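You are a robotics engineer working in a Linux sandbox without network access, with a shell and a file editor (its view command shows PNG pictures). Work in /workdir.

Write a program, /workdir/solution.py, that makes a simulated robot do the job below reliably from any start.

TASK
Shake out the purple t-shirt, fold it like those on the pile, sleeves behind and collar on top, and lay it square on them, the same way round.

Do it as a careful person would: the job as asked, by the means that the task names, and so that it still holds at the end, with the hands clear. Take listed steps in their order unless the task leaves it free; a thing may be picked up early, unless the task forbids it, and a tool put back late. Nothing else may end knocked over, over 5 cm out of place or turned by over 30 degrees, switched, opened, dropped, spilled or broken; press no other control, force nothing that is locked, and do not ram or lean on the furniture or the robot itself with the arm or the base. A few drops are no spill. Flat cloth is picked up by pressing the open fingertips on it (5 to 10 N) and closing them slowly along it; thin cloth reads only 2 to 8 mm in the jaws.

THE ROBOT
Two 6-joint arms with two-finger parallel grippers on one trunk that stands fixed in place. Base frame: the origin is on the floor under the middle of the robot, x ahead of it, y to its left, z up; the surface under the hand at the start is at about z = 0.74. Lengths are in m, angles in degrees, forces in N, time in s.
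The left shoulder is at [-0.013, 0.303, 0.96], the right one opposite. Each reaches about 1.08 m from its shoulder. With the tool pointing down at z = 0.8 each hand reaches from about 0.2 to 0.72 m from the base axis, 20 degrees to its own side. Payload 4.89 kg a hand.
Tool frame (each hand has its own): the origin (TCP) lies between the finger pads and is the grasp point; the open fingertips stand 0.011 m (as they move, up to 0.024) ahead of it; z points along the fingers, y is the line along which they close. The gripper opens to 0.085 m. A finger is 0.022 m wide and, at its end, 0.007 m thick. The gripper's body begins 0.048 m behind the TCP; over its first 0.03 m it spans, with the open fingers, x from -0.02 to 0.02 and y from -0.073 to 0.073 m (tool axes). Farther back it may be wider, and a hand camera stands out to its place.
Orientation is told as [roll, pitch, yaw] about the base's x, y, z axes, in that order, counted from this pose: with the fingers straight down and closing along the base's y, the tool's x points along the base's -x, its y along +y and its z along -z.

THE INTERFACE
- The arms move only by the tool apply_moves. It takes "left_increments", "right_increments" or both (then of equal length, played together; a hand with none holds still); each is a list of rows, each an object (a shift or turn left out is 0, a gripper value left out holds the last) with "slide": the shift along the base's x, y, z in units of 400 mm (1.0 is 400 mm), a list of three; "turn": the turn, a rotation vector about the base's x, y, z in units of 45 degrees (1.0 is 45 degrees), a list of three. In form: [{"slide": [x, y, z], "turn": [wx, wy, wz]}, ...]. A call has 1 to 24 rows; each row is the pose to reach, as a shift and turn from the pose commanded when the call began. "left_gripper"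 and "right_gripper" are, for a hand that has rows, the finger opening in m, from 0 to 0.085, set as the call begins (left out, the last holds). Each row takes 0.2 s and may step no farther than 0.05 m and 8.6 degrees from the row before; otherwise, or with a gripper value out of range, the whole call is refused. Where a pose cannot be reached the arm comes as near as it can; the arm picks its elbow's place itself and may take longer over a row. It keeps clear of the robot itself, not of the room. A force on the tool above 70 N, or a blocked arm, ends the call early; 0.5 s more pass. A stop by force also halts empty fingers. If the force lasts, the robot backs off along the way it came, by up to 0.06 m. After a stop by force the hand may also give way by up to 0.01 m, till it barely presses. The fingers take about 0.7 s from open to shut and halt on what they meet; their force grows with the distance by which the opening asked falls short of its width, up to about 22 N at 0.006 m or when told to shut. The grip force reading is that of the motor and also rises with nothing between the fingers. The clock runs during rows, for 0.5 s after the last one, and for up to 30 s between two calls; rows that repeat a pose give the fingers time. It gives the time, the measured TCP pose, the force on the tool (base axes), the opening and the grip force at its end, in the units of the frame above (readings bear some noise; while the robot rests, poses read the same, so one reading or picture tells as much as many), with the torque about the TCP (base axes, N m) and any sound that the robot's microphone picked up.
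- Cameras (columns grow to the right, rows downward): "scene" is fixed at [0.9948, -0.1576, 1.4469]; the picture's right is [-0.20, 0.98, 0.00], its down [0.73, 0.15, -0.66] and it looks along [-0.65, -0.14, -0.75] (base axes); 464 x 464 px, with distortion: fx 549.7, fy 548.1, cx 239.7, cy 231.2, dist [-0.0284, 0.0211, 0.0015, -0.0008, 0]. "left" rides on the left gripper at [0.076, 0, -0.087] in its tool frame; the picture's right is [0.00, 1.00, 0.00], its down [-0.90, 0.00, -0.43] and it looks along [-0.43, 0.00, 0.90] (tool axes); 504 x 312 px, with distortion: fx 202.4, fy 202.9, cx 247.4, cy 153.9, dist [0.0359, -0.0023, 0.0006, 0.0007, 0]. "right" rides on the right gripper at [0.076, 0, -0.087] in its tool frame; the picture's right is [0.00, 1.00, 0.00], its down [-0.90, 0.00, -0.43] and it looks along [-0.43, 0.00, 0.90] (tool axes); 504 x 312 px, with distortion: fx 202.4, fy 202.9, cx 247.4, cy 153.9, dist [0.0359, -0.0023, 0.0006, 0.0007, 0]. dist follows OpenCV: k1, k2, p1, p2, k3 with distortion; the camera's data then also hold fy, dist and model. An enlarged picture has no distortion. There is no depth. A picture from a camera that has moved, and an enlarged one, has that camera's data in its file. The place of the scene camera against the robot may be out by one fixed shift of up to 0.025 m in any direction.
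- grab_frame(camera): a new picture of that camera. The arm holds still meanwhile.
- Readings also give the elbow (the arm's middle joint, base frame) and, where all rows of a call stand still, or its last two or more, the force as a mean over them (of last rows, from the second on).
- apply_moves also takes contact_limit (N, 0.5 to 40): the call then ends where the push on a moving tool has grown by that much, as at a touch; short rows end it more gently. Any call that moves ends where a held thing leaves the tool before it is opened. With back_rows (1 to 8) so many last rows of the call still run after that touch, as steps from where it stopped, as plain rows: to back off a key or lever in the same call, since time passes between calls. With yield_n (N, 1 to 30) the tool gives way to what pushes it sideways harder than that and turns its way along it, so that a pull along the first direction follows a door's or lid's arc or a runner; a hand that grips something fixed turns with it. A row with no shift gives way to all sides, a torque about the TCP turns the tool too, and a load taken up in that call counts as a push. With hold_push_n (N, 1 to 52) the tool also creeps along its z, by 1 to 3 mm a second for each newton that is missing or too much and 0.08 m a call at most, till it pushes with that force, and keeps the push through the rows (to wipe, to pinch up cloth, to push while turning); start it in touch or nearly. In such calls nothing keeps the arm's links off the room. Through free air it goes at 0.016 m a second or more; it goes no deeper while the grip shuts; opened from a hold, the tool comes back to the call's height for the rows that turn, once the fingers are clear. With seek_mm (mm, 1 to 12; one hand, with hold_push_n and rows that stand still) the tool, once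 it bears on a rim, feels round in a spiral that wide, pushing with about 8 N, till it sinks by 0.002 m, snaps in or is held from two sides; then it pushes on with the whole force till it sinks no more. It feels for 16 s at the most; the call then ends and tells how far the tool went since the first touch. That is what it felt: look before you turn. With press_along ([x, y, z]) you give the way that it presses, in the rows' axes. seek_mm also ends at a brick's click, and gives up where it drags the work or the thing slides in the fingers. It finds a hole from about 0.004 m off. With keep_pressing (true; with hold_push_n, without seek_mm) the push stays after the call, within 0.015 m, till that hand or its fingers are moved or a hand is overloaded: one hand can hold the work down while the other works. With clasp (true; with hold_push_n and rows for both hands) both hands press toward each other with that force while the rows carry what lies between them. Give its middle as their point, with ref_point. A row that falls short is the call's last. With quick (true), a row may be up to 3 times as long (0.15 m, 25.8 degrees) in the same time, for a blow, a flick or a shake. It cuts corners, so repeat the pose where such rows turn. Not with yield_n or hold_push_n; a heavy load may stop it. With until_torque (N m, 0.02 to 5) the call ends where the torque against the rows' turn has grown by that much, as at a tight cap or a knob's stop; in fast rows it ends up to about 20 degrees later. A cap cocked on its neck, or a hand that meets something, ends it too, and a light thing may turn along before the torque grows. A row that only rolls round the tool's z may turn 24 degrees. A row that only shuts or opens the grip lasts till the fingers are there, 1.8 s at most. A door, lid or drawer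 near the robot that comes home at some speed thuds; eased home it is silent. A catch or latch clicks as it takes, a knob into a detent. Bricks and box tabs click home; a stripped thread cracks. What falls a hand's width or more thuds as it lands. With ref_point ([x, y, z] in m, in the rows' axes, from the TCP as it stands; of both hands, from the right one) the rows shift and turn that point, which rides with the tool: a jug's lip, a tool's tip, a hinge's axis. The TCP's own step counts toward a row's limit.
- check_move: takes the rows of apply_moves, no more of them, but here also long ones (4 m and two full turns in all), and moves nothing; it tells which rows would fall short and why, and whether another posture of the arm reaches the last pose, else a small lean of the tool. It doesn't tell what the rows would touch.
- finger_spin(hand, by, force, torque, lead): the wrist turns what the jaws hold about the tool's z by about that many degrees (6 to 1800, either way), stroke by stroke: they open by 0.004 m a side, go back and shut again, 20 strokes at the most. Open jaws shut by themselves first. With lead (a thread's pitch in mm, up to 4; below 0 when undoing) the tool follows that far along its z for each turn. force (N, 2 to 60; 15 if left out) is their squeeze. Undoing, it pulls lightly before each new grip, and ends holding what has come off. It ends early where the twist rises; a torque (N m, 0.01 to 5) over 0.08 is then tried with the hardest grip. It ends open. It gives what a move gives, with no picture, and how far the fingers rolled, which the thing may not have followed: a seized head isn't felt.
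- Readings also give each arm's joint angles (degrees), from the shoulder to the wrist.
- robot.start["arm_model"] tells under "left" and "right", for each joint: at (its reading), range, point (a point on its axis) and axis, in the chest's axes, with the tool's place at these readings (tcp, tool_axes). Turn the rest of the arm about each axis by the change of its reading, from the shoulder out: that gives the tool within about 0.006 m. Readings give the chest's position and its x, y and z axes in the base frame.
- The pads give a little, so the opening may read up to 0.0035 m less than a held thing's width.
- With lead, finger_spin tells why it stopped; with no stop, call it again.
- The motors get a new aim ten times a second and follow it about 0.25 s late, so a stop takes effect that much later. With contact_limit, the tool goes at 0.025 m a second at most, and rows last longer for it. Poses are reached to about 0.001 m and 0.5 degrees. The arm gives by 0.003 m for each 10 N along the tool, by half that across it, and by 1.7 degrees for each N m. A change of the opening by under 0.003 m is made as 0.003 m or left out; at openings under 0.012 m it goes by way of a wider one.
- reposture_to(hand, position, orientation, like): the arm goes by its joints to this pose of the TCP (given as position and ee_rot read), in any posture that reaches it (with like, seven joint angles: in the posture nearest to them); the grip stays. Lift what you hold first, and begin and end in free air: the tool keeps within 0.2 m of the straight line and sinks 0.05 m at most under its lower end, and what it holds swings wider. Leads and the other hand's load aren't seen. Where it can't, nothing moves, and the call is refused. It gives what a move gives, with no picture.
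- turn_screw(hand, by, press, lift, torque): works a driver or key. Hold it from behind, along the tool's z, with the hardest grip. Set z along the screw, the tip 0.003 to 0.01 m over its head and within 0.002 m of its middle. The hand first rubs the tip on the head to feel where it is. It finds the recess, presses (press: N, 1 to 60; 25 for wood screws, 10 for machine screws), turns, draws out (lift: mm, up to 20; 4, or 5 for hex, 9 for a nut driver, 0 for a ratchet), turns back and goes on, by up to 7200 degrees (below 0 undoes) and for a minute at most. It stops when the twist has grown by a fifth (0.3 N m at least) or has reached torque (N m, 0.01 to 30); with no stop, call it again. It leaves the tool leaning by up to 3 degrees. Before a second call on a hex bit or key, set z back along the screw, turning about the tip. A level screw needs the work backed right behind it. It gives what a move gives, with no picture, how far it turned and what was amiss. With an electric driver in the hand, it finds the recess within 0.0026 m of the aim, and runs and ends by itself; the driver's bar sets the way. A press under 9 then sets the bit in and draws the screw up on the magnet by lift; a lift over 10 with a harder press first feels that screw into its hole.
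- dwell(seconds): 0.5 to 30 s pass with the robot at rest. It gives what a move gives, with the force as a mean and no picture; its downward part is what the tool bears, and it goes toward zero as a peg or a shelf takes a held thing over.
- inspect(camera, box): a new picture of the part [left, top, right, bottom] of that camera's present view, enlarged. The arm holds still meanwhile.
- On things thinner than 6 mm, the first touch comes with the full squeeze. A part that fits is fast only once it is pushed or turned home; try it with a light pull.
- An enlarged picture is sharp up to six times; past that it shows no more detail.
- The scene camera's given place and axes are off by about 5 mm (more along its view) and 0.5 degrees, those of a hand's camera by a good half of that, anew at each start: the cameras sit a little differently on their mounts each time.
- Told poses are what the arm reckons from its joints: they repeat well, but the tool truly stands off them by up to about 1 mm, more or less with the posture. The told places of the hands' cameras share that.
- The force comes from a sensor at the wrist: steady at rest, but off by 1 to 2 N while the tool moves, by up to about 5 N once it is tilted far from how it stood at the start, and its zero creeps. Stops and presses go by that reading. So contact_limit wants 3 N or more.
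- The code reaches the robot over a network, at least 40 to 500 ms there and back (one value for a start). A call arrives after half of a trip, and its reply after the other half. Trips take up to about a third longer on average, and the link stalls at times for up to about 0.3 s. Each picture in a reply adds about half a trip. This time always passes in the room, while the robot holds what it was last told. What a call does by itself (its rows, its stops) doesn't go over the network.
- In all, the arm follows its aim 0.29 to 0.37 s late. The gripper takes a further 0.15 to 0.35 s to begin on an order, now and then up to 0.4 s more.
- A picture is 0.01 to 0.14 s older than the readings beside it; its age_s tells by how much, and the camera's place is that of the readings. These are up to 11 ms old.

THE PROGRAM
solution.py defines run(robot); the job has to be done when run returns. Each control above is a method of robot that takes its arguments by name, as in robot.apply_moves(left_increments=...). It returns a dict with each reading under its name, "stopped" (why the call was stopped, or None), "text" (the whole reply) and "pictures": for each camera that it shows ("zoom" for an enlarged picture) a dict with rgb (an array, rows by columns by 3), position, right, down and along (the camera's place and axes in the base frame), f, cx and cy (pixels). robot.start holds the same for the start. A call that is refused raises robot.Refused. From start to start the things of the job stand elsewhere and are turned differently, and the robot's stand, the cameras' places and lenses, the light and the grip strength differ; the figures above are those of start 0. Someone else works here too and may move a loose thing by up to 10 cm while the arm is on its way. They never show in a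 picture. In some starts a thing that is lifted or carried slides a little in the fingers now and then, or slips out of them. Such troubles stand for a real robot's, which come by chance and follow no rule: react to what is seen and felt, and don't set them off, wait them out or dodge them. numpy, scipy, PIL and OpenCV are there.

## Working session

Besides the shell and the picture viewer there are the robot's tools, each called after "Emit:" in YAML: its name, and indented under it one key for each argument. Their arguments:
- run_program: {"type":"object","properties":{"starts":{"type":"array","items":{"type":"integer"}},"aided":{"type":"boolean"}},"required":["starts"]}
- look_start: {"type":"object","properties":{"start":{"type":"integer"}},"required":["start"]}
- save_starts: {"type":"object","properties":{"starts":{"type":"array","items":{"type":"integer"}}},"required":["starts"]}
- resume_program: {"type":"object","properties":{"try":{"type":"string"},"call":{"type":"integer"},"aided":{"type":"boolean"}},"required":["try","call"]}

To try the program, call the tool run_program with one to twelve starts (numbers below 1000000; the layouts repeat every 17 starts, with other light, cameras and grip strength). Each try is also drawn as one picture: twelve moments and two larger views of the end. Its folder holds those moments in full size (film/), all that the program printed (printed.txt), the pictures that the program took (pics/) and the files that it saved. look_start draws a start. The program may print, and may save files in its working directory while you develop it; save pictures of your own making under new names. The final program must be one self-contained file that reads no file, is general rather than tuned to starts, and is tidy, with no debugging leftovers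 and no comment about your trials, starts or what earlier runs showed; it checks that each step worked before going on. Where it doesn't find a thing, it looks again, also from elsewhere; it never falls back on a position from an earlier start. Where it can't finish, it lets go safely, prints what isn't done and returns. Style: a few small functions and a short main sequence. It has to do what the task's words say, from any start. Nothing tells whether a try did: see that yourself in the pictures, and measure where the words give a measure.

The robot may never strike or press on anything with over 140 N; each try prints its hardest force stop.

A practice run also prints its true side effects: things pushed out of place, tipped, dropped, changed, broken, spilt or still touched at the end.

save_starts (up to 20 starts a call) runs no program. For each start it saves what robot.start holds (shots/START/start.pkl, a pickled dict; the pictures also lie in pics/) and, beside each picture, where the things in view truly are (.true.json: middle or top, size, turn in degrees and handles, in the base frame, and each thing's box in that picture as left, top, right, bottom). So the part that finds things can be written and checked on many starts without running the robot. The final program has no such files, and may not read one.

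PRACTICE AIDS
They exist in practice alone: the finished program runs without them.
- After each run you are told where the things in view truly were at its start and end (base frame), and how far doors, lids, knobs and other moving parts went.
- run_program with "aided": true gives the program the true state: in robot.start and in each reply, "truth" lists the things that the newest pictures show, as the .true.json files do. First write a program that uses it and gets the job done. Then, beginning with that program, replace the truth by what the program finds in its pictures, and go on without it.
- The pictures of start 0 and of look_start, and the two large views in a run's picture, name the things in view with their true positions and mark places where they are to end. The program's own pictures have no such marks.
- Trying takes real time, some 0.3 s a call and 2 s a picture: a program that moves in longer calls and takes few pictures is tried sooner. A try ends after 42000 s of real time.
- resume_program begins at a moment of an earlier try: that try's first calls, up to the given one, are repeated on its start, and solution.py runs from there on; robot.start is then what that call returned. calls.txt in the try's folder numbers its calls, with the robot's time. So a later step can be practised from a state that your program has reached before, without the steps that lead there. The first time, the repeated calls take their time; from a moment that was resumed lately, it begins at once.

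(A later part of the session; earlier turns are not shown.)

```bash
cd /workdir; cat dev/c1_arms.py
```

```text
"""Shakes out the purple t-shirt, folds it like those on the pile and lays it on them.

Points are (x, y) in the base frame and heights count from the table top. A hand's pose is
[x, y, height, lean x, lean y, yaw] of its fingertips; the lean is the way its top is tipped.
"""
import itertools
import re
from types import SimpleNamespace

import cv2
import numpy as np
from scipy import ndimage, optimize
from scipy.spatial.transform import Rotation

TABLE = 0.74
TIP = 0.023
TRAVEL_HEIGHT = 0.16
SIDE = {"left": 1, "right": -1}
BASE = {hand: np.array([0.06, 0.42 * side, 0.96 - TABLE]) for hand, side in SIDE.items()}
PARK = {hand: np.array([0.44, 0.44 * side, 0.30, 0, 0, 0]) for hand, side in SIDE.items()}
DOWN = np.diag([-1.0, 1.0, -1.0])
CELL = 0.002
GRID = np.stack(np.meshgrid(np.arange(0, 1.4, CELL), np.arange(-1.1, 1.0, CELL), indexing="ij"), -1)
RANDOM = np.random.default_rng(0)

PILE_HEIGHT, PILE_SIZE = 0.042, np.array([0.189, 0.229])
HALF_WIDTH, LENGTH = 0.161, 0.446
LAST_START, LAST_LAY = 1800, 2300


class Unfinished(Exception):
    """The job cannot go on."""


class Spoiled(Unfinished):
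    """The shirt has to be shaken out anew."""


# ---------------------------------------------------------------- plane geometry

def norm(v):
    return np.linalg.norm(v, axis=-1)


def unit(v):
    return v / (norm(v)[..., None] + 1e-12)


def angle(v):
    return np.degrees(np.arctan2(v[..., 1], v[..., 0]))


def heading(degrees):
    return np.stack([np.cos(np.radians(degrees)), np.sin(np.radians(degrees))], -1)


def left_of(v):
    return np.stack([-v[..., 1], v[..., 0]], -1)


def wrap(degrees, period=360):
    return (degrees + period / 2) % period - period / 2


def above(value, limit):
    return np.maximum(value - limit, 0)


def at(image, points):
    """Values of an image over GRID at these points."""
    index = np.rint((points[..., :2] - GRID[0, 0]) / CELL).astype(int)
    return image[index[..., 0].clip(0, image.shape[0] - 1), index[..., 1].clip(0, image.shape[1] - 1)]


def level(relief, point):
    """The height of what cloth at this point lies on: the table or the pile."""
    return PILE_HEIGHT * (at(relief, point) == PILE_HEIGHT)


def mirrored(points):
    return np.vstack([points, np.multiply(points, [-1, 1])])


class Frame:
    """Axes on the table: y runs along a direction, x to the left of it."""

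    def __init__(self, origin, degrees):
        self.origin, self.angle = np.asarray(origin, float), float(degrees)
        self.y = heading(self.angle)
        self.x = left_of(self.y)

    def world(self, points):
        return self.origin + np.asarray(points) @ [self.x, self.y]

    def local(self, points):
        return (points - self.origin) @ np.transpose([self.x, self.y])

    def shifted(self, point):
        return Frame(self.world(point), self.angle)


# ---------------------------------------------------------------- a model of the arms

BALLS = np.array([35, 50, 50, 55, 40, 60, 60, 50, 50, 60, 60, 60, 60, 60, 90, 90, 68, 68, 68, 85, 85]) / 1000
OWN_ARM_GAP = np.array([0.15, 0.17, 0.18, 0.19, 0.15, 0.19, 0.15])
HULL = np.array([[a * x, b * y, z] for a in (1, -1) for b in (1, -1)
                 for x, y, z in ((0.012, 0.035, -0.035), (0.02, 0.06, -0.07), (0.04, 0.04, -0.12))]
                + [[0.10, y, z] for y in (0.025, -0.025) for z in (-0.095, -0.13)])
WRIST_RIM = 0.055 * heading(np.arange(0, 360, 60))
LEANS = np.array([p for p in itertools.product(np.arange(-67.5, 68, 7.5), repeat=2) if np.hypot(*p) <= 70])
LEAN_CHANGE = norm(LEANS[:, None] - LEANS) ** 2 / 60


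def tool_axes(poses):
    poses = np.atleast_2d(poses)
    lean = Rotation.from_rotvec(np.c_[-poses[:, 4], poses[:, 3], np.zeros(len(poses))], degrees=True)
    return (lean * Rotation.from_euler("z", poses[:, 5:], degrees=True)).as_matrix() @ DOWN


def arm_at(hand, poses):
    """Centres of the BALLS that cover the arm, how far it is stretched, and its last joint's angle."""
    poses, side, base = np.atleast_2d(poses), SIDE[hand], BASE[hand]
    axes, tip = tool_axes(poses), poses[:, :3]
    x, z = axes[:, :, 0], axes[:, :, 2]
    wrist3 = tip - (TIP + 0.242) * z
    swing = angle(wrist3 - base) + side * np.degrees(np.arcsin(np.minimum(0.134 / norm((wrist3 - base)[:, :2]), 1)))
    across = np.c_[-left_of(heading(swing)), np.zeros(len(poses))]
    link = unit(np.cross(across, z))
    wrist2 = wrist3 - 0.1 * link
    wrist1 = wrist2 - 0.134 * side * across
    span, ahead = norm(wrist1 - base), unit(wrist1 - base)
    foot = np.clip((0.425 ** 2 - 0.392 ** 2 + span ** 2) / (2 * span), 0, 0.425)[:, None]
    elbow = base + foot * ahead + np.sqrt(0.425 ** 2 - foot ** 2) * np.cross(across, ahead)
    balls = [tip - k * z for k in (0.04, 0.09, 0.145, 0.205)] + [tip - 0.11 * z + 0.076 * x, wrist3, wrist2]
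    balls += [wrist3 - 0.035 * z, wrist2 - 0.035 * link, (wrist1 + wrist2) / 2]
    balls += [wrist1 + k * (elbow - wrist1) for k in np.linspace(0, 1, 5)]
    balls += [elbow + k * (base - elbow) + 0.138 * side * across for k in np.linspace(0, 1, 5)] + [base + 0 * tip]
    roll = np.degrees(np.arctan2((np.cross(x, link) * z).sum(1), -(x * link).sum(1)))
    rough = swing - poses[:, 5]
    return np.stack(balls, 1), span, rough + wrap(roll - rough)


def distances(a, b):
    return np.sqrt(above((a ** 2).sum(-1)[..., None] + (b ** 2).sum(-1)[..., None, :] - 2 * a @ b.swapaxes(-1, -2), 0))


def cramping(balls):
    """By how much the hand is too near to its own upper arm."""
    return above(OWN_ARM_GAP, distances(balls[:, :7], balls[:, 16:]).min(2)).max(1)


def trouble(hand, poses, relief):
    """By how much each pose is out of reach or too near the room or the robot's body; and the arm's balls."""
    shape, poses = poses.shape[:-1], poses.reshape(-1, 6)
    balls, span, roll = arm_at(hand, poses)
    hull = poses[:, None, :3] + HULL @ tool_axes(poses).swapaxes(1, 2)
    fingers = poses[:, None, :2] + np.array([[-0.012], [0.012]]) * heading(poses[:, 5:] + 90)
    total = above(span, 0.80) + above(abs(roll), 166) / 500 + above(at(relief, fingers).max(1), poses[:, 2])
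    total += above(at(relief, hull) + 0.012, hull[..., 2]).max(1)
    total += above(at(relief, balls[:, 5:11, None, :2] + WRIST_RIM).max(2) + 0.08, balls[:, 5:11, 2]).max(1)
    total += above(0.15, norm(balls[:, :11, :2])).max(1) + cramping(balls)
    return total.reshape(shape), balls.reshape(*shape, -1, 3)


def clash(balls, others, margin):
    """By how much two arms are nearer to each other than the margin."""
    return above(margin + BALLS[:, None] + BALLS, distances(balls, others)).max((-1, -2))


def within_reach(hand, poses):
    poses = np.array(poses, float)
    balls, span, _ = arm_at(hand, poses)
    outward = 2 * above(cramping(balls), 0.008) - 1.2 * above(span, 0.807)
    poses[:, :2] += outward[:, None] * unit(poses[:, :2] - BASE[hand][:2])
    return poses


def rows_between(start, end, step, turn):
    change = end - start
    count = np.ceil(max(norm(change[:, :3]).max() / step, norm(change[:, 3:]).max() / turn, 1))
    return list(np.linspace(start, end, int(count) + 1)[1:])


def plan_travel(start, goal, relief):
    """A route of poses for both hands that keeps them high and the arms apart, and how tight it gets."""
    def raised(poses):
        return np.maximum(poses, [-np.inf, -np.inf, TRAVEL_HEIGHT, -np.inf, -np.inf, -np.inf])

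    def rated(stations):
        route = np.array([start, raised(start), *raised(stations), raised(goal), goal])
        rows = np.vstack([rows_between(a, b, 0.04, 8) for a, b in zip(route, route[1:])])
        (left, left_balls), (right, right_balls) = (trouble(hand, rows[:, i], relief) for i, hand in enumerate(SIDE))
        tight = clash(left_balls, right_balls, 0.08)
        cost = len(rows) + 1e4 * np.sum(tight ** 2 + left ** 2 + right ** 2) + np.sum(above(norm(stations[..., 3:5]), 45) ** 2)
        return SimpleNamespace(route=route, tight=tight.max(), cost=cost,
                               clear=tight.max() <= max(tight[0], tight[-1], 0.02) and max(left + right) < 0.03)

    best = rated(np.empty((0, 2, 6)))
    if not best.clear:
        stops = np.array([start, list(PARK.values()), goal])
        orders = [[0, 0, 0], [0, 0, 1], [0, 1, 1], [1, 1, 1], [0, 1, 2], [1, 1, 2], [1, 2, 2], [2, 2, 2]]
        routes = [rated(np.stack([stops[a, 0], stops[b, 1]], 1)) for a in orders for b in orders]
        best = min(routes + [rated(np.linspace(start, goal, 5)[1:-1])], key=lambda option: option.cost)
        for _ in range(0 if best.clear else 250):
            change = RANDOM.normal(size=(3, 2, 6)) * [0.06, 0.06, 0.06, 12, 12, 20] * (RANDOM.random((3, 2, 1)) < 0.3)
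            best = min(best, rated(best.route[2:-2] + change), key=lambda option: option.cost)
    return best


def lean_choices(hand, closing, way, relief):
    """All poses along a way of [x, y, height, wished lean, turn], by [way round, waypoint, lean], with their cost."""
    swing = angle(way[0, :2] - BASE[hand][:2])
    yaws = swing + wrap(closing + np.array([-90, 90]) - swing)
    poses = np.tile(way[:, None], (2, 1, len(LEANS), 1))
    poses[..., 3:5] = (LEANS @ np.stack([heading(yaws), heading(yaws + 90)], 1))[:, None]
    poses[..., 5] += yaws[:, None, None]
    bad, balls = trouble(hand, poses, relief)
    cost = norm(poses[..., 3:5] - way[:, None, 3:5]) ** 2 / 60
    cost[:, 0] += np.where(LEANS[:, 1] == 0, 0.02 * abs(yaws - swing)[:, None], np.inf)
    return SimpleNamespace(poses=poses, bad=bad, balls=balls, cost=cost)


def smoothest(choices, others):
    """The path through the choices that changes its lean least and keeps clear of the other arm's balls."""
    bad = choices.bad + sum(clash(choices.balls, balls[:, None], 0.035) for balls in others)
    cost = choices.cost + 6000 * bad
    total, links = cost[:, 0], []
    for row in cost.swapaxes(0, 1)[1:]:
        step = total[:, None] + LEAN_CHANGE
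        links.append(step.argmin(2))
        total = step.min(2) + row
    way_round, *leans = np.unravel_index(total.argmin(), total.shape)
    for link in links[::-1]:
        leans.insert(0, link[way_round, leans[0]])
    index = way_round, np.arange(len(leans)), leans
    return SimpleNamespace(cost=total.min(), poses=choices.poses[index], balls=choices.balls[index], trouble=bad[index].max())


def plan_paths(closings, ways, relief):
    """Paths for one hand or both, each planned in turn round the other."""
    choices = {hand: lean_choices(hand, closings[hand], np.array(way, float), relief) for hand, way in ways.items()}
    parked = [arm_at(hand, PARK[hand])[0] for hand in SIDE if hand not in ways]
    paths = {}
    for hand in list(ways) * (2 * len(ways) - 1):
        paths[hand] = smoothest(choices[hand], parked + [path.balls for other, path in paths.items() if other != hand])
    return paths


def waypoint(point, height, lean=(0, 0), turn=0):
    return [*point, height, *lean, turn]


def line_turn(left, right):
    """How far the line from the right hand to the left one is turned from the arms' most open stance."""
    middle = (left + right) / 2
    return wrap(angle(left - right) - angle(unit(BASE["left"][:2] - middle) - unit(BASE["right"][:2] - middle)))


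def plan_pinch(hand, spot, inward, bite, relief):
    """The line along which to close the fingers at a spot: inward over the cloth's edge if the arm allows it."""
    turns = np.array([0, 20, -20, 40, -40, 65, -65, 90])
    leans = np.unique(LEANS)
    costs = []
    for closing in angle(inward) + turns:
        yaw = wrap(closing - 90 - angle(spot - BASE[hand][:2]), 180) + angle(spot - BASE[hand][:2])
        poses = np.array([waypoint(spot, level(relief, spot), lean * heading(y), y)
                          for y in (yaw, yaw - 180, yaw + 180) for lean in leans])
        costs.append((6000 * trouble(hand, poses, relief)[0] + norm(poses[:, 3:5]) ** 2 / 200).min())
    cost, askew = min(zip(costs + abs(turns) / 4, turns))
    cost += 200 * (at(relief, spot - inward * bite / 2) < 0)
    shift = heading(angle(inward) + askew) * np.cos(np.radians(askew)) * bite / 2
    return SimpleNamespace(closing=angle(inward) + askew, askew=askew, spot=spot, shift=shift, held=spot + shift, cost=cost)


def plan_carry(spots, routes, relief, bite=0.04):
    """The best way to pinch at spots [(point, inward)] and follow one of routes(pinches), or None."""
    best = None
    for hands in itertools.permutations(SIDE, len(spots)):
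        pinches = {hand: plan_pinch(hand, *spot, bite, relief) for hand, spot in zip(hands, spots)}
        crossed = len(hands) == 2 and abs(line_turn(pinches["left"].spot, pinches["right"].spot)) > 105
        if crossed or max(pinch.cost for pinch in pinches.values()) > 120:
            continue
        for extra, ways, *note in routes(pinches):
            if best and extra > best.cost:
                break
            ways = {hand: [waypoint(pinch.spot, level(relief, pinch.spot), way[0][3:5]), *way]
                    for (hand, pinch), way in zip(pinches.items(), ways)}
            paths = plan_paths({hand: pinch.closing for hand, pinch in pinches.items()}, ways, relief)
            cost = extra + sum(paths[hand].cost + pinches[hand].cost for hand in hands)
            if max(path.trouble for path in paths.values()) < 0.012 and (best is None or cost < best.cost):
                best = SimpleNamespace(cost=cost, pinches=pinches, bite=bite, note=note,
                                       paths={hand: path.poses for hand, path in paths.items()})
    return best


# ---------------------------------------------------------------- moving the arms

class Arms:
    def __init__(self, robot):
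        self.robot, self.reading, self.relief = robot, robot.start, np.zeros((1, 1))
        self.yaw = {hand: robot.start[hand + "_ee_rot"][2] for hand in SIDE}

    def pose(self, hand):
        axes = Rotation.from_euler("xyz", self.reading[hand + "_ee_rot"], degrees=True).as_matrix() @ DOWN
        tip = self.reading[hand + "_position"] + TIP * axes[:, 2] - [0, 0, TABLE]
        lean = -unit(axes[:2, 2]) * np.degrees(np.arccos(np.clip(-axes[2, 2], -1, 1)))
        yaw = angle((tool_axes(np.r_[tip, lean, 0])[0] @ DOWN).T @ axes[:, 1]) - 90
        return np.r_[tip, lean, self.yaw[hand] + wrap(yaw - self.yaw[hand])]

    def holding(self, hands, least):
        return all(least < self.reading[hand + "_gripper_width"] < 0.028 for hand in hands)

    def play(self, rows, opening=None, **options):
        """One call with rows of poses, the first being the present one; gives the number of rows that ran."""
        for hand, poses in rows.items():
            axes = tool_axes(poses)
            tcp = poses[:, :3] - TIP * axes[:, :, 2]
            turns = Rotation.from_matrix(axes @ axes[0].T).as_rotvec(degrees=True) / 45
            options[hand + "_increments"] = [{"slide": slide.tolist(), "turn": turn.tolist()}
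                                             for slide, turn in zip((tcp[1:] - tcp[0]) / 0.4, turns[1:])]
            if opening is not None:
                options[hand + "_gripper"] = opening
        self.reading = self.robot.apply_moves(**options)
        short = re.search(r"(?:as the arm can:|stopped in) row (\d+)", self.reading["text"])
        done = min(int(short[1]), len(poses) - 1) if short else len(poses) - 1
        self.yaw.update({hand: poses[done, 5] for hand, poses in rows.items()})
        return done

    def go(self, paths, step=0.045, wait=0, settle=1, **options):
        """Moves the hands together through their paths' poses; tells whether nothing stopped them."""
        goals = np.array([within_reach(hand, path) for hand, path in paths.items()]).swapaxes(0, 1)
        goals, turn = list(goals) + [goals[-1]] * settle, 20 if options.get("quick") else 7
        for _ in range(8):
            rows, reached = [np.array([self.pose(hand) for hand in paths])] * (1 + wait), []
            for goal in goals:
                rows += rows_between(rows[-1], goal, step, turn)
                reached.append(len(rows) - 1)
            done = self.play(dict(zip(paths, np.swapaxes(rows[:25], 0, 1))), **options)
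            skipped = done < len(rows[1:25])
            goals, wait = [goal for goal, row in zip(goals, reached) if row > done][skipped and done not in reached:], 0
            if self.reading["stopped"] or not goals:
                break
        return not self.reading["stopped"]

    def miss(self, goals):
        return max(norm(self.pose(hand)[:3] - goal[:3]) for hand, goal in goals.items())

    def travel(self, goals, opening=None):
        """Takes empty hands to their goals; a hand without a goal parks."""
        goals = {hand: within_reach(hand, [goal])[0] for hand, goal in goals.items()}
        for attempt in range(4):
            ends = {**PARK, **(goals if attempt != 2 else {})}
            way = plan_travel(np.array([self.pose(hand) for hand in SIDE]), np.array(list(ends.values())), self.relief)
            pace = dict(step=0.11, quick=True) if way.tight < 0.03 and attempt == 0 else dict(step=0.04)
            self.go(dict(zip(SIDE, way.route[1:].swapaxes(0, 1))), opening=opening, **pace)
            if self.miss({**PARK, **goals}) < 0.03 and (not goals or self.miss(goals) < 0.01):
                return True
        return False

    def press(self, poses, opening, thickness, force):
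        """Sets the open fingertips down on cloth that lies up to this high; tells whether they bear on it."""
        def over(height):
            return {hand: pose + [0, 0, height + 0.011 * np.sin(np.radians(norm(pose[3:5]))), 0, 0, 0] for hand, pose in poses.items()}

        if not self.travel(over(0.115), opening):
            return False
        unloaded = {hand: self.reading[hand + "_ft_force"][2] for hand in poses}
        self.go({hand: [pose] for hand, pose in over(thickness + 0.006).items()}, step=0.03, settle=0)
        for _ in range(4):
            self.go({hand: [self.pose(hand)] for hand in poses}, settle=2 + int(thickness / 0.006),
                    hold_push_n=force, press_along=[0, 0, -1])
            if all(self.reading[hand + "_ft_force"][2] - unloaded[hand] > 0.45 * force for hand in poses):
                return True
        return False

    def pinch(self, plan, thickness, force, least):
        """Presses, then sweeps the outer finger over the cloth's edge to the inner one; tells whether they hold this much."""
        if not self.press({hand: path[0] for hand, path in plan.paths.items()}, plan.bite, thickness, force):
            return False
        paths = {hand: self.pose(hand) + np.outer([0.5, 1], np.r_[pinch.shift, 0, 0, 0, 0])
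                 for hand, pinch in plan.pinches.items()}
        self.go(paths, wait=1, opening=0, hold_push_n=force, press_along=[0, 0, -1])
        return self.holding(paths, least)

    def release(self, plan, stroke):
        """Opens the fingers and rises, first stroking the pinched fold flat along their closing line."""
        self.go({hand: [self.pose(hand)] for hand in plan.paths}, settle=0, opening=plan.bite)
        paths = {}
        for hand, path in plan.paths.items():
            along = heading(plan.pinches[hand].closing + path[-1, 5] - path[0, 5])
            rises = 0.004 + 0.03 * np.sin(np.radians(norm(path[-1, 3:5]))), 0.095
            paths[hand] = self.pose(hand) + [np.r_[stroke * along, rise, 0, 0, 0] for rise in rises]
        self.go(paths, step=0.03, settle=0)

    def carry(self, plan, thickness=0.0, force=7, least=0.0008, stroke=0.0, shake_at=None, slow_from=None):
        """Pinches, follows the plan and lets go; tells whether the cloth was held all the way."""
        def follow(index, **options):
            return self.go({hand: path[index] for hand, path in plan.paths.items()}, **options)

        if plan is None:
            return False
        held = self.pinch(plan, thickness, force, least)
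        if held and shake_at:
            held = (follow(slice(1, shake_at + 1), settle=0)
                    and follow(shake_at + np.array([1, 1, 0, 0, 1, 1, 0, 0]), step=0.14, settle=0, quick=True)
                    and follow(slice(shake_at + 2, None), wait=5))
        elif held and slow_from:
            held = follow(slice(1, slow_from), step=0.035) and follow(slice(slow_from, None), step=0.02, wait=2)
        elif held:
            held = follow(slice(1, None), step=0.035)
        if not held and max(self.pose(hand)[2] for hand in plan.paths) > 0.17:
            follow(slice(-2, None))
        self.release(plan, stroke * held)
        return held
```

```bash
cd /workdir; cat dev/c4_fold.py
```

```text
# ---------------------------------------------------------------- folding

FOLD_LINE, FOLDED_LENGTH = 0.085, 0.213


def plan_fold(table, spots, target, bite):
    """Turns the cloth at the spots over in an arc. target(held point) gives its end, top, last height and last lean.
    A hand that closed askew turns to the mirrored angle on the way, as the cloth in it does."""
    def arc(pinch, share):
        start, (end, top, height, lean) = pinch.held, target(pinch.held)
        return [waypoint(start + k * (end - start), 0.004 + k * height + top * (1 - abs(2 * k - 1) ** 1.5),
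                         k * lean * unit(end - start), -k * share * pinch.askew) for k in np.arange(1, 7) / 6]

    def routes(pinches):
        for share in (2, 1, 0) if any(pinch.askew for pinch in pinches.values()) else (2,):
            yield 150 * (2 - share), [arc(pinch, share) for pinch in pinches.values()]

    return plan_carry(spots, routes, table.relief, bite)


def follow(arms, table, cloth, frame, side):
    """Looks at the shirt again and finds its frame by the part of the outline that was left alone."""
    still = frame.local(cloth.outline[::4])
    still = still[side * still[:, 0] < 0.04]
    now = table.find_shirt(arms, frame.world([0, LENGTH / 2]), 0.008)
    shifts = [0, now.points.mean(0) - cloth.points.mean(0)]
    frames = [fit(now, Frame(frame.origin + shift, frame.angle), still) for shift in shifts]
    frame = min(frames, key=lambda found: abs(gaps(now, found, still)).mean())
    if abs(gaps(now, frame, still)).mean() > 0.008:
        raise Spoiled("the shirt slid out of shape")
    return now, frame


def flap_spot(cloth, frame, side, zone):
    """Where to take hold of a side's hem corner or sleeve, and how far that part sticks out over the fold line."""
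    points = frame.local(cloth.outline) * [side, 1]
    points = points[points[:, 1] < 0.14] if zone == "hem" else points[points[:, 1] >= 0.22]
    excess = points[:, 0].max() - FOLD_LINE
    if zone == "hem":
        points = points[points[:, 0] > FOLD_LINE + 0.5 * excess] if excess > 0 else points
        return points[np.argmax(points @ [1, -0.7])] + [-0.01, 0.012], excess
    return points[points[:, 0] > FOLD_LINE + excess - 0.012].mean(0) - [0.01, 0], excess


def plan_side_fold(table, frame, side, spots, layer=0, bite=0.03, aside=0.0):
    """Turns the cloth at these spots, given as if on the left side, over that side's fold line.
    The spots are moved aside, away from the shirt's tips, by this much."""
    def target(point):
        x, y = frame.local(point) * [side, 1]
        mirror, flap, alone = 2 * FOLD_LINE - x, x - FOLD_LINE, len(spots) == 1
        if y < 0.2:
            end = min(mirror + (-0.005 if alone else 0.003), 0.047)
            return frame.world([side * end, 0.012 + aside]), max(0.85 * flap, 0.035), 0.014, 10
        slack, reach, least = (-0.012 - 0.3 * above(y, 0.31), 0.03, 0.075) if alone else (0.006, 0.06, 0.03)
        return frame.world([side * np.clip(mirror + slack, -0.05, reach), y]), max(0.7 * flap, least), 0.024 + 0.01 * layer, 30

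    spots = [(x, y + aside) if y < 0.2 else (x - 0.6 * aside, y) for x, y in spots]
    plan = plan_fold(table, [(frame.world([side * x, y]), -side * frame.x) for x, y in spots], target, bite)
    if plan and (len(spots) == 1 or plan.cost < 280):
        return plan


def fold_sides(arms, table, cloth, frame):
    """Folds both sides with their sleeves onto the back; gives what is seen then, and the frame."""
    for layer, side in enumerate(sorted((1, -1), key=lambda side: side * frame.x @ table.frame.y)):
        bite = 0.03
        for zones in (["hem", "sleeve"], ["sleeve"], ["hem"], ["sleeve"], ["hem"]):
            spots, excesses = zip(*[flap_spot(cloth, frame, side, zone) for zone in zones])
            asides = (0, 0.02, 0.04, 0.07) if len(zones) == 1 else (0,)
            plans = (plan_side_fold(table, frame, side, spots, layer, bite, aside) for aside in asides)
            plan = next(filter(None, plans), None) if min(excesses) > 0.02 else None
            if plan:
                bite = bite if arms.carry(plan, stroke=0.02) else 0.042
                cloth, frame = follow(arms, table, cloth, frame, side)
        if max(flap_spot(cloth, frame, side, zone)[1] for zone in ("hem", "sleeve")) > 0.035:
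            raise Spoiled("a side would not stay folded in")
    return cloth, frame


def strip_frame(cloth, frame):
    """The frame of a shirt whose sides are folded in, from the middles of its two ends."""
    x, y = frame.local(cloth.points).T
    ends = [frame.world([np.percentile(x[abs(y - y.min() - place) < 0.03], [2, 98]).mean(), y.min() + place]) for place in (0.06, 0.34)]
    frame = Frame(ends[0], angle(ends[1] - ends[0]))
    return Frame(frame.world([0, np.percentile(frame.local(cloth.points)[:, 1], 1) - 0.004]), frame.angle)


def end_corners(cloth, frame, inset, depth):
    """Spots just inside the two corners of the cloth's end that lies away from the collar."""
    x, y = frame.local(cloth.points).T
    places = np.percentile(x[y < np.percentile(y, 1) + 0.04], [99, 1]) - [inset, -inset]
    return np.array([[place, y[abs(x - place) < 0.008].min(initial=y.max()) + depth] for place in places])


def plan_half_fold(table, frame, spots, length):
    def target(point):
        x, y = frame.local(point)
        return frame.world([x, 2 * (length - FOLDED_LENGTH) - 0.014 - y]), 0.135, 0.03, 30

    return plan_fold(table, [(frame.world(spot), frame.y) for spot in spots], target, 0.036)


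def fold_in_half(arms, table, cloth, frame):
    """Brings the hem over toward the shoulders; gives what is seen then, and the frame."""
    for depth in (0.012, 0.018, 0.024, 0.032):
        frame = strip_frame(cloth, frame)
        y = frame.local(cloth.points)[:, 1]
        plans = (plan_half_fold(table, frame, end_corners(cloth, frame, inset, depth), y.max()) for inset in (0.016, 0.008))
        held = arms.carry(next(filter(None, plans), None), thickness=0.004, force=8, stroke=0.025)
        cloth = table.find_shirt(arms, frame.world([0, LENGTH * (0.72 if held else 0.5)]), 0.014)
        length = np.ptp(frame.local(cloth.outline)[:, 1])
        if length < 0.28:
            return cloth, frame
        if length < np.ptp(y) - 0.04:
            break
    raise Spoiled("the shirt could not be folded in half")


# ---------------------------------------------------------------- laying it on the pile

STACK_BITE, STACK_STROKE, STACK_LEAN, SPLAY, COLLAR_END = 0.05, -0.02, 35, 15, 0.111
EASY_PUSH, HARD_PUSH = 250, 500
LAY_DOWN = (1.14, 1.04), (1.0, 0.9), (0.68, 0.73), (0.33, 0.44), (0.13, 0.2), (0, 0)


def plan_hang(table, package, goal, floor):
    """Lifts the folded shirt by the corners of its fold till it hangs, and lays it down face up at the goal, collar first."""
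    start, flip = package.frame, package.face_down

    def way(pinch, turn):
        x, y = start.local(pinch.held)
        hang, low, twist = package.size[1] / 2 - y + 0.012 + 0.01 * flip, floor + 0.025, turn - 2 * flip * pinch.askew
        top, out = low + hang + 0.01, {k: np.sign(x) * heading(start.angle + 90 + k * turn) for k in (0, 0.3, 0.6, 0.9, 1)}
        lifted, over = start.world([0, y + 0.08]), goal.world([0, COLLAR_END + (LAY_DOWN[0][0] - 1) * hang])
        points = [waypoint(start.world([x, y + ahead]), height, SPLAY * out[0])
                  for ahead, height in ((0.03, 0.07), (0.06, 0.16), (0.08, top))]
        points += [waypoint(lifted + k * (over - lifted) + abs(x) * out[k], top, SPLAY * out[k], k * twist) for k in (0.3, 0.6, 0.9)]
        return points + [waypoint(goal.world([0, COLLAR_END + (short - 1) * hang]) + abs(x) * out[1], low + high * hang,
                                  SPLAY * out[1] - STACK_LEAN * (1 - 0.6 * short) * goal.y, twist) for short, high in LAY_DOWN]

    def routes(pinches):
        stance = line_turn(pinches["left"].held, pinches["right"].held)
        turn = wrap(stance + goal.angle - start.angle + 180 * flip) - stance
        if abs(stance + turn) < 125:
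            yield abs(turn) / 4, [way(pinch, turn) for pinch in pinches.values()], goal

    return plan_carry([(corner, start.y) for corner in start.world(package.corners)], routes, table.relief, STACK_BITE)


def plan_push(table, start, shift, steer=0.0):
    """How shut fingers can push the pile along one of its axes. They push off its middle to steer it by this angle."""
    ahead, degrees_per_offset = unit(start.world(shift) - start.origin), 5000 * norm(shift)
    offset = np.clip(0.7 * steer / degrees_per_offset, -0.02, 0.02)
    rim = start.world([0, 0.008] - unit(shift) * (PILE_SIZE / 2 + 0.007)) - offset * left_of(ahead)
    end = Frame(start.world(shift) + 0.1 * np.radians(offset * degrees_per_offset) * left_of(ahead), start.angle + offset * degrees_per_offset)
    stations = [(-0.026, 0.12), (-0.026, 0.002), (norm(shift), 0.002), (norm(shift) - 0.015, 0.008), (norm(shift) - 0.015, 0.12)]
    leans = LEANS[LEANS @ ahead < -10]
    options = []
    for (hand, other), turn in itertools.product(itertools.permutations(SIDE), range(-90, 91, 45)):
        poses = np.tile([waypoint(rim + along * ahead, height, turn=turn + angle(rim - BASE[hand][:2]))
                         for along, height in stations], (len(leans), 1, 1))
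        poses[..., 3:5] = leans[:, None]
        poses[..., 2] += 0.012 * np.sin(np.radians(norm(leans)))[:, None]
        bad, balls = trouble(hand, poses, table.fixed)
        bad += clash(balls, arm_at(other, PARK[other])[0], 0.035)
        costs = 2e4 * bad.max(1) + norm(leans + 25 * ahead) + abs(turn) / 10 + EASY_PUSH * (unit(leans) @ ahead > -0.6)
        options.append(SimpleNamespace(cost=costs.min(), hand=hand, poses=poses[costs.argmin()], end=end))
    return min(options, key=lambda option: option.cost)


def push_pile(arms, table, goal, axes):
    """Pushes the pile to the goal, first along one of its axes and then along the other."""
    for axis in np.eye(2)[axes]:
        shift = axis * table.pile.local(goal.origin)
        plan = norm(shift) > 0.018 and plan_push(table, table.pile, shift, wrap(goal.angle - table.pile.angle))
        if plan and plan.cost < HARD_PUSH and arms.travel({plan.hand: plan.poses[0]}, opening=0):
            if arms.go({plan.hand: plan.poses[1:2]}, step=0.03) and arms.go({plan.hand: plan.poses[2:3]}, step=0.012):
                table.set_pile(arms, plan.end)
            arms.go({plan.hand: arms.pose(plan.hand) + plan.poses[3:] - plan.poses[2]}, step=0.03, settle=0)


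def pile_places(table):
    """Where the pile stands, and the places nearer to the left arm to which it can be pushed and from which it can be put back."""
    def both_ways(start, shift):
        return not shift.any() or all(plan_push(table, *push).cost < EASY_PUSH for push in ((start, shift), (start.shifted(shift), -shift)))

    places = [table.pile]
    for aside in np.outer([0, 0.06, 0.12], [1, 0]):
        if both_ways(table.pile, aside):
            start = table.pile.shifted(aside)
            places += [start.shifted(nearer) for nearer in np.outer(np.arange(not aside.any(), 7), [0, -0.03])
                       if table.frame.local(start.world(nearer))[1] > 0.1 and both_ways(start, nearer)]
    return places


def plan_delivery(table, package, goals):
    """The best way to lay the folded shirt on the pile, with the pile at one of these places."""
    body = package.frame.world(mirrored(polyline((0, -0.5), (0.5, -0.5), (0.5, 0.5), (0, 0.5), spacing=0.1)) * package.size)
    plans = []
    for goal in goals:
        shift = table.pile.local(goal.origin).round(3)
        swept = [table.pile.shifted(shift * part) for part in ([1, 0], [1, 0.5], [1, 1]) if shift.any()]
        if not any((abs(frame.local(body)) < PILE_SIZE / 2 - 0.005).all(1).any() for frame in swept):
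            plan = plan_hang(table, package, goal, PILE_HEIGHT)
            if plan:
                plan.cost += 100 * np.count_nonzero(shift) + 300 * abs(shift).sum()
                plans.append(plan)
    return min(plans, key=lambda plan: plan.cost, default=None)


def plan_stopover(table, package, goals):
    """Lays the folded shirt face up on the table, turned so that the hands can change over and take it on to the pile."""
    def cost(where, _):
        ends = [(where([0.07, y]), where([-0.07, y]), height) for y, height in ((-0.09, 0), (0.08, 0.25))]
        inland = np.minimum(*[table.frame.local(where([x, -0.125]))[:, 1] for x in (0.07, -0.07)])
        return sum(pair_strain(a, b, height) + pair_strain(b, a, height) for a, b, height in ends) / 2 + 3000 * above(0.045, inland)

    plans, size = [], package.size + [0.005, 0.025]
    corners = mirrored([size * [0.5, -0.5] + [-0.022, 0.019]])
    for _, stop in placements(table, mirrored([[0.08, 0.09], [0.08, -0.11]]), cost)[:12]:
        plan = plan_hang(table, package, stop, 0)
        sequel = plan and plan_delivery(table, SimpleNamespace(frame=stop, size=size, corners=corners, face_down=False), goals)
        if sequel:
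            plan.cost += sequel.cost
            plans.append(plan)
    return min(plans, key=lambda plan: plan.cost, default=None)


def faults(table, cloth):
    """How the shirt on the pile falls short of neat; each measure reaches 1 at its limit."""
    package, size = rectangle(cloth, table.pile.angle)
    edges = np.percentile(table.pile.local(cloth.points), [0.7, 99.3], axis=0) * [[-1], [1]]
    outline, emblem = package.local(cloth.outline), package.local(cloth.emblem[at(cloth.gap, cloth.emblem) < -0.008])
    if len(emblem) * CELL ** 2 < 0.0027:
        return {"not showing its front": np.inf}
    chest = outline[abs(outline[:, 0] - emblem[:, 0].mean()) < 0.03, 1].max() - np.percentile(emblem[:, 1], 99)
    pink = ~grown(~(cloth.view.pink & cloth.view.seen), 0.004) & (norm(GRID - table.pile_at) < 0.26)
    return {"of another size": abs(size - table.pile_size - 0.006).max() / 0.023,
            "off the pile's edges": max(abs(edges - table.pile_size / 2 - 0.003).max(), cloth.gap[pink].max(initial=0)) / 0.022,
            "askew": abs(wrap(package.angle - table.pile.angle)) / 8,
            "ragged": max((1 - cloth.area / size.prod()) / 0.07, (abs(outline) - size / 2).max() / 0.016),
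            "not showing its collar in the middle": max(abs(emblem[:, 0].mean()) / 0.022, 0.08 / max(chest, 0.01))}


def lowest_point(arms, table, side):
    """How far down this side of the pile the shirt reaches, as a height; it is looked at aslant."""
    picture = photograph(arms, table.pile.world([0.36 * side, 0.08]), table.pile.y, 0.2)
    view = overhead(picture, 0)
    cloth = garment(view, view.purple & view.seen)
    if cloth is None:
        return PILE_HEIGHT
    edge, camera = ((side * table.pile.local(points)[..., 0]).max() for points in (cloth.outline, picture["position"][:2]))
    return (picture["position"][2] - TABLE) * (PILE_SIZE[0] / 2 + 0.01 - edge) / (camera - edge)


def look_at_pile(arms, table):
    return table.find_shirt(arms, table.pile_at, PILE_HEIGHT + 0.015, height=0.36)


def lay_on_pile(arms, table, cloth, frame):
    """Turns the folded shirt face up and lays it on the pile; gives what is seen then."""
    misses = 0
    for _ in range(6):
        frame, size = rectangle(cloth, frame.angle)
        if abs(size - table.pile_size - [0.004, 0]).max() > 0.035:
            raise Spoiled("the folded shirt is not of the pile's shape")
        corners = end_corners(cloth, frame, 0.02 + 0.004 * misses, STACK_BITE / 2 - 0.006 + 0.004 * misses)
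        package, goals = SimpleNamespace(frame=frame, size=size, corners=corners, face_down=not shows_print(cloth)), pile_places(table)
        plan = plan_delivery(table, package, goals) or plan_stopover(table, package, goals)
        if not plan:
            break
        if plan.note[0] in goals[1:]:
            push_pile(arms, table, plan.note[0], [0, 1])
            table.find_pile(arms)
            plan = plan_hang(table, package, table.pile, PILE_HEIGHT)
        if arms.carry(plan, thickness=0.014, force=12, least=0.0045, stroke=STACK_STROKE, slow_from=8):
            frame = plan.note[0]
        else:
            misses += 1
        if frame is table.pile:
            return look_at_pile(arms, table)
        cloth = table.find_shirt(arms, frame.origin, 0.014)
    raise Spoiled("the folded shirt could not be laid on the pile")


def pat_flat(arms, table, cloth):
    """Presses down the ridges that the fingers have left in the shirt on the pile; gives what is seen then."""
    frame, size = rectangle(cloth, table.pile.angle)
    for spot in frame.world(mirrored([[0.06, 0.045 - size[1] / 2]])):
        plan = plan_carry([(spot, frame.y)], lambda _: [(0, [[waypoint(spot, 0.1)]])], table.relief)
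        if plan:
            arms.press({hand: path[0] for hand, path in plan.paths.items()}, opening=0.03, thickness=0.024, force=6)
            arms.go({hand: [arms.pose(hand) + [0, 0, 0.09, 0, 0, 0]] for hand in plan.paths}, settle=0)
    return look_at_pile(arms, table)


def check(table, cloth, slack=1.0):
    wrong = [fault for fault, measure in faults(table, cloth).items() if measure > slack]
    if wrong:
        raise Spoiled("the shirt on the pile is " + " and ".join(wrong))


def put_back(arms, table, cloth):
    """Pushes the pile back to where it stood, following it by the shirt on top."""
    for _ in range(3):
        if norm(table.pile.origin - table.home.origin) < 0.03:
            return
        pile, before = table.pile, rectangle(cloth, table.pile.angle)[0]
        push_pile(arms, table, table.home, [1, 0])
        cloth = look_at_pile(arms, table)
        after = rectangle(cloth, pile.angle)[0]
        table.set_pile(arms, Frame(after.world(before.local(pile.origin)), pile.angle + after.angle - before.angle))
        check(table, cloth)
    if norm(table.pile.origin - table.home.origin) > 0.045:
        raise Unfinished("the pile could not be pushed back to its place")


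def stack(arms, table, cloth, frame):
    """Lays the folded shirt on the pile, checks it, and puts the pile back if it was drawn nearer."""
    table.find_pile(arms)
    table.home = table.home or table.pile
    try:
        cloth = lay_on_pile(arms, table, cloth, frame)
        check(table, cloth, slack=1.3)
        cloth = pat_flat(arms, table, cloth)
        check(table, cloth)
        if any(lowest_point(arms, table, side) < 0.012 for side in (1, -1)):
            raise Spoiled("a corner of the shirt hangs down the pile's side")
    except Spoiled:
        push_pile(arms, table, table.home, [1, 0])
        raise
    put_back(arms, table, cloth)


def fold_and_stack(arms, table):
    """Does the whole job, starting over from the shaking out where a step has spoilt the shirt."""
    table.folding_places, table.used, table.home = {side: folding_places(table, side) for side in (1, -1)}, [], None
    while True:
        try:
            cloth, frame = shake_out(arms, table)
            cloth, frame = fold_sides(arms, table, cloth, frame)
            cloth, frame = fold_in_half(arms, table, cloth, frame)
            return stack(arms, table, cloth, frame)
        except Spoiled as reason:
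            if arms.reading["clock"] > LAST_START:
                raise
            print("Starting over:", reason)


def run(robot):
    arms = Arms(robot)
    try:
        fold_and_stack(arms, Table(arms))
    except (Unfinished, robot.Refused) as reason:
        print("Not done:", reason)
    arms.travel({}, opening=0.085)
```

```bash
cd /workdir; cat dev/c2_see.py; cat dev/b.py; cat dev/mocks.sh
```

```text
# ---------------------------------------------------------------- seeing

def overhead(picture, height):
    """A picture redrawn over GRID as if all in it lay at this height, with the table's colour made white."""
    ray = np.dstack([GRID, np.full(GRID.shape[:2], TABLE + height)]) - picture["position"]
    depth = np.maximum(ray @ picture["along"], 1e-3)
    x, y = np.clip(ray @ picture["right"] / depth, -2, 2), np.clip(ray @ picture["down"] / depth, -2, 2)
    k1, k2, p1, p2, k3 = picture.get("dist", np.zeros(5))
    r2 = x * x + y * y
    radial = 1 + r2 * (k1 + r2 * (k2 + r2 * k3))
    column = picture["f"] * (x * radial + 2 * p1 * x * y + p2 * (r2 + 2 * x * x)) + picture["cx"]
    row = picture.get("fy", picture["f"]) * (y * radial + p1 * (r2 + 2 * y * y) + 2 * p2 * x * y) + picture["cy"]
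    rgb = np.asarray(picture["rgb"], np.float32)
    inside = (r2 < 4) & (column > 1) & (row > 1) & (column < rgb.shape[1] - 2) & (row < rgb.shape[0] - 2)
    seen = inside & ((y < 0.13) | (abs(x) < 0.30) & (y < 0.62))
    light = rgb[rgb.sum(2) >= np.percentile(rgb.sum(2), 75)]
    rgb = cv2.remap(rgb / np.median(light, 0), column.astype(np.float32), row.astype(np.float32), cv2.INTER_LINEAR)
    red, green, blue = cv2.GaussianBlur(rgb * inside[..., None], (0, 0), 0.8).transpose(2, 0, 1)
    total = red + green + blue + 0.2
    return SimpleNamespace(
        picture=picture, seen=seen, light=np.log(total),
        purple=((blue - green) / total > 0.075) & (blue > red),
        pink=((red - green) / total > 0.075) & (blue > green) & (red > blue),
        orange=((red - blue) / total > 0.13) & (green > blue))


def largest(mask):
    labels, _ = ndimage.label(mask)
    return labels == 1 + np.argmax(np.bincount(labels.ravel(), minlength=2)[1:])


def grown(mask, reach):
    return cv2.distanceTransform(np.uint8(~mask), cv2.DIST_L2, 5) * CELL <= reach


def signed_gap(mask):
    outside, inside = (cv2.distanceTransform(np.uint8(m), cv2.DIST_L2, 5) for m in (~mask, mask))
    return CELL * np.where(mask, 0.5 - inside, outside - 0.5)


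def garment(view, colour):
    """The largest patch of a colour together with its orange print, or None."""
    core = largest(~grown(~grown(colour, 0.003), 0.005))
    core = grown(core, 0.003)
    if core.sum() * CELL ** 2 < 0.005:
        return None
    hull = cv2.fillConvexPoly(np.zeros(core.shape, np.uint8), cv2.convexHull(cv2.findNonZero(np.uint8(core))), 1) > 0
    emblem = view.orange & grown(hull, 0.006)
    mask = core | grown(emblem, 0.012) & ~grown(~grown(core | emblem, 0.012), 0.012)
    mask = ndimage.binary_fill_holes(largest(mask))
    edge = max(cv2.findContours(np.uint8(mask), cv2.RETR_EXTERNAL, cv2.CHAIN_APPROX_NONE)[0], key=len)
    corners = cv2.approxPolyDP(edge, 2.5, True)[:, 0]
    return SimpleNamespace(
        view=view, mask=mask, points=GRID[mask], emblem=GRID[emblem & mask], area=mask.sum() * CELL ** 2,
        outline=GRID[edge[:, 0, 1], edge[:, 0, 0]], corners=GRID[corners[:, 1], corners[:, 0]],
        gap=signed_gap(mask), whole=view.seen[grown(mask, 0.008)].all())


def photograph(arms, centre, facing=None, height=0.48):
    """A picture of the table round a point, from the hand that is nearest to it."""
    hand = min(SIDE, key=lambda h: norm(centre - BASE[h][:2]))
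    out = unit(centre - BASE[hand][:2])
    ahead = out if facing is None else facing
    poses = np.array([waypoint(centre - 0.05 * ahead - back * out, height, 5 * ahead - 100 * back * out,
                               angle(out) + wrap(angle(ahead) - angle(out))) for back in np.arange(0, 0.4, 0.01)])
    arms.travel({hand: poses[np.argmin(trouble(hand, poses, arms.relief)[0])]}, opening=0.085)
    return arms.robot.grab_frame(camera=hand)["pictures"][hand]


def find(arms, colour, centre, level, height=0.48):
    """The garment of this colour, seen whole. Looks again from elsewhere where it is cut off or missing."""
    places = [centre + offset for offset in ([0, 0.3], [0, -0.3], [0.2, 0], [-0.2, 0])]
    cloth, facing = None, None
    for attempt in range(7):
        view = overhead(photograph(arms, centre, facing, height), level)
        cloth = garment(view, getattr(view, colour) & view.seen)
        if cloth and (cloth.whole or attempt >= 2):
            return cloth
        if cloth:
            centre, size, turn = cv2.minAreaRect(np.float32(cloth.outline))
            centre, height = np.array(centre), height + 0.04
            out = angle(centre - min(BASE.values(), key=lambda base: norm(centre - base[:2]))[:2])
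            facing = heading(out + wrap(turn + 90 * (size[0] > size[1]) - out, 180))
        elif places:
            centre = places.pop(0)
    raise Unfinished(f"the {colour} shirt was not found")


def shows_print(cloth):
    return len(cloth.emblem) * CELL ** 2 > 0.002


def rectangle(cloth, collar):
    """The frame at the middle of a folded shirt, with y roughly at the collar's angle, and its size."""
    def bounds(degrees):
        return np.percentile(Frame([0, 0], degrees).local(cloth.points[::3]), [1.5, 98.5], axis=0)

    turn = min(collar + np.arange(-45, 45, 1.0), key=lambda degrees: np.ptp(bounds(degrees), axis=0).prod())
    return Frame(Frame([0, 0], turn).world(bounds(turn).mean(0)), turn), np.ptp(bounds(turn), axis=0) / 0.97


# ---------------------------------------------------------------- the table and what stands on it

def table_edge(view, centre):
    """The table's frame: origin on its front edge, y inward. The edge is the strongest step down in brightness."""
    clear = view.seen & ~grown(view.purple | view.pink, 0.015)
    inward = angle(centre) + np.arange(-70, 70, 1.0)
    depths, along = np.arange(0.04, 0.5, 0.004), np.arange(-0.28, 0.281, 0.01)
    ahead = heading(inward)[:, None, None]
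    lines = centre - depths[:, None, None] * ahead + along[:, None] * left_of(ahead)
    near, far = lines - 0.006 * ahead, lines + 0.006 * ahead
    step = np.clip(at(view.light, far) - at(view.light, near), -0.4, 0.4) * at(clear, near) * at(clear, far)
    i, j = np.unravel_index(step.mean(2).argmax(), step.shape[:2])
    return Frame(centre - depths[j] * heading(inward[i]), inward[i])


def wall_depth(view, frame):
    """How far in the table meets the wall: a dark seam along it."""
    depths, along = np.arange(0.45, 0.9, 0.004), np.arange(-0.35, 0.351, 0.01)
    lines = frame.world(np.stack(np.broadcast_arrays(along, depths[:, None]), -1))
    sides = [lines - 0.02 * frame.y, lines + 0.02 * frame.y]
    dip = np.minimum(*[at(view.light, side) for side in sides]) - at(view.light, lines)
    return depths[(np.clip(dip, -0.05, 0.05) * at(view.seen, sides[0]) * at(view.seen, sides[1])).sum(1).argmax()]


def find_tub(picture, where):
    """The cells under the washing tub, found by its thin bright rim."""
    view = overhead(picture, 0.083)
    light = cv2.GaussianBlur(view.light, (0, 0), 1.0)
    ridge = np.max([light - np.maximum(np.roll(light, step, (0, 1)), np.roll(light, np.negative(step), (0, 1)))
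                    for step in ((5, 0), (0, 5), (4, 4), (4, -4))], axis=0)
    ridge = np.float32(np.clip(ridge, 0, 0.06) * (where & ~grown(~view.seen, 0.015)))[::2, ::2]
    patch = np.stack(np.meshgrid(*[np.arange(-46, 47) * 2 * CELL] * 2, indexing="ij"), -1)

    def beyond_rim(frame, points):
        corner = abs(frame.local(points)) - [0.106, 0.100]
        return norm(above(corner, 0)) + np.minimum(corner.max(-1), 0) - 0.032

    best = (0.018, None)
    for degrees in range(0, 180, 3):
        rim = np.float32(abs(beyond_rim(Frame([0, 0], degrees), patch)) < 0.003)
        score = cv2.filter2D(ridge, -1, rim / rim.sum(), borderType=cv2.BORDER_CONSTANT)
        if score.max() > best[0]:
            best = score.max(), Frame(GRID[::2, ::2][np.unravel_index(score.argmax(), score.shape)], degrees)
    return best[0], beyond_rim(best[1], GRID) < 0.015 if best[1] else np.zeros(GRID.shape[:2], bool)


class Table:
    """relief: the height of what stands at each cell; crowding: how far a cell lies outside the free top."""

    def __init__(self, arms):
        views = [overhead(picture, 0.03) for picture in arms.robot.start["pictures"].values()]
        near = (norm(GRID) > 0.35) & (norm(GRID) < 1.1)
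        heap = max((largest(view.purple & near) for view in views), key=np.sum)
        shirt = self.find_shirt(arms, GRID[heap].mean(0) if heap.any() else np.array([0.65, 0]), 0.01)
        self.frame = table_edge(shirt.view, self.shirt_at)
        self.read([photograph(arms, self.frame.world([across, 0.28]), self.frame.y) for across in (0.22, 0, -0.22)])
        self.find_pile(arms)

    def read(self, pictures):
        views = [overhead(picture, 0) for picture in pictures]
        across, depth = self.frame.local(GRID).transpose(2, 0, 1)
        wall = np.median([wall_depth(view, self.frame) for view in views])
        self.top = (depth > 0) & (depth < wall) & (abs(across) < 0.65)
        seen = np.any([view.seen for view in views], axis=0)
        shirt = grown(np.any([largest(view.purple) for view in views], axis=0), 0.02)
        pink = np.any([view.pink & view.seen for view in views], axis=0) & self.top & (depth > 0.02) & ~shirt
        pile = largest(~grown(~pink, 0.014))
        self.pile_at = GRID[pile].mean(0) if pile.any() else self.frame.origin
        self.fixed = np.where(depth > 0, 0.0, np.where(GRID[..., 0] < 0.2, 0.06, -0.3))
        self.fixed[self.top & (~seen & (depth > 0.2) | grown(pink & ~grown(pile, 0.08), 0.015))] = 0.06
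        plain = self.top & (depth > 0.03) & ~grown(pink, 0.025) & ~shirt
        self.fixed[max((find_tub(picture, plain) for picture in pictures), key=lambda tub: tub[0])[1]] = 0.09
        self.fixed[(depth > wall - 0.02) | (across > np.where(depth > -0.1, 0.58, 0.5))] = 1.0
        self.top &= (abs(across) < 0.45) & (depth > 0.025)

    def find_pile(self, arms):
        cloth = find(arms, "pink", self.pile_at, PILE_HEIGHT - 0.012, height=0.36)
        if not shows_print(cloth):
            raise Unfinished("it could not be seen which way round the pile lies")
        frame, self.pile_size = rectangle(cloth, angle(cloth.points.mean(0) - cloth.emblem.mean(0)))
        self.set_pile(arms, frame)

    def find_shirt(self, arms, centre, level, height=0.48):
        cloth = find(arms, "purple", centre, level, height)
        self.shirt_at = cloth.points.mean(0)
        return cloth

    def set_pile(self, arms, frame):
        self.pile, self.pile_at = frame, frame.origin
        under = (abs(frame.local(GRID)) < PILE_SIZE / 2).all(-1)
        self.relief = arms.relief = np.where(under, PILE_HEIGHT, self.fixed)
        free = self.top & ~grown(self.relief > 0, 0.025) & ~grown(self.relief > 0.05, 0.03) & ~grown(self.relief > 0.5, 0.07)
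        self.crowding = cv2.distanceTransform(np.uint8(~free), cv2.DIST_L2, 5) * CELL
        self.spots = GRID[::8, ::8][self.crowding[::8, ::8] < 0.02]
import sys; sys.path.insert(0,'/workdir/dev'); import mk
F=['c1_arms.py','c2_see.py','c3_spread.py','c4_fold.py','hook.py']
def build(V={},extra=[]): mk.build(F+extra,V)
if __name__=='__main__': build()
export OMP_NUM_THREADS=1; cd /workdir
(for k in "$@"; do python3 dev/mock2.py $k; done > /tmp/m1.txt 2>&1 ) & ( for k in "$@"; do python3 dev/mock2.py $k up; done > /tmp/m2.txt 2>&1); wait; cat /tmp/m1.txt /tmp/m2.txt | tr -d "'" | sort -n -s -k1,1
```

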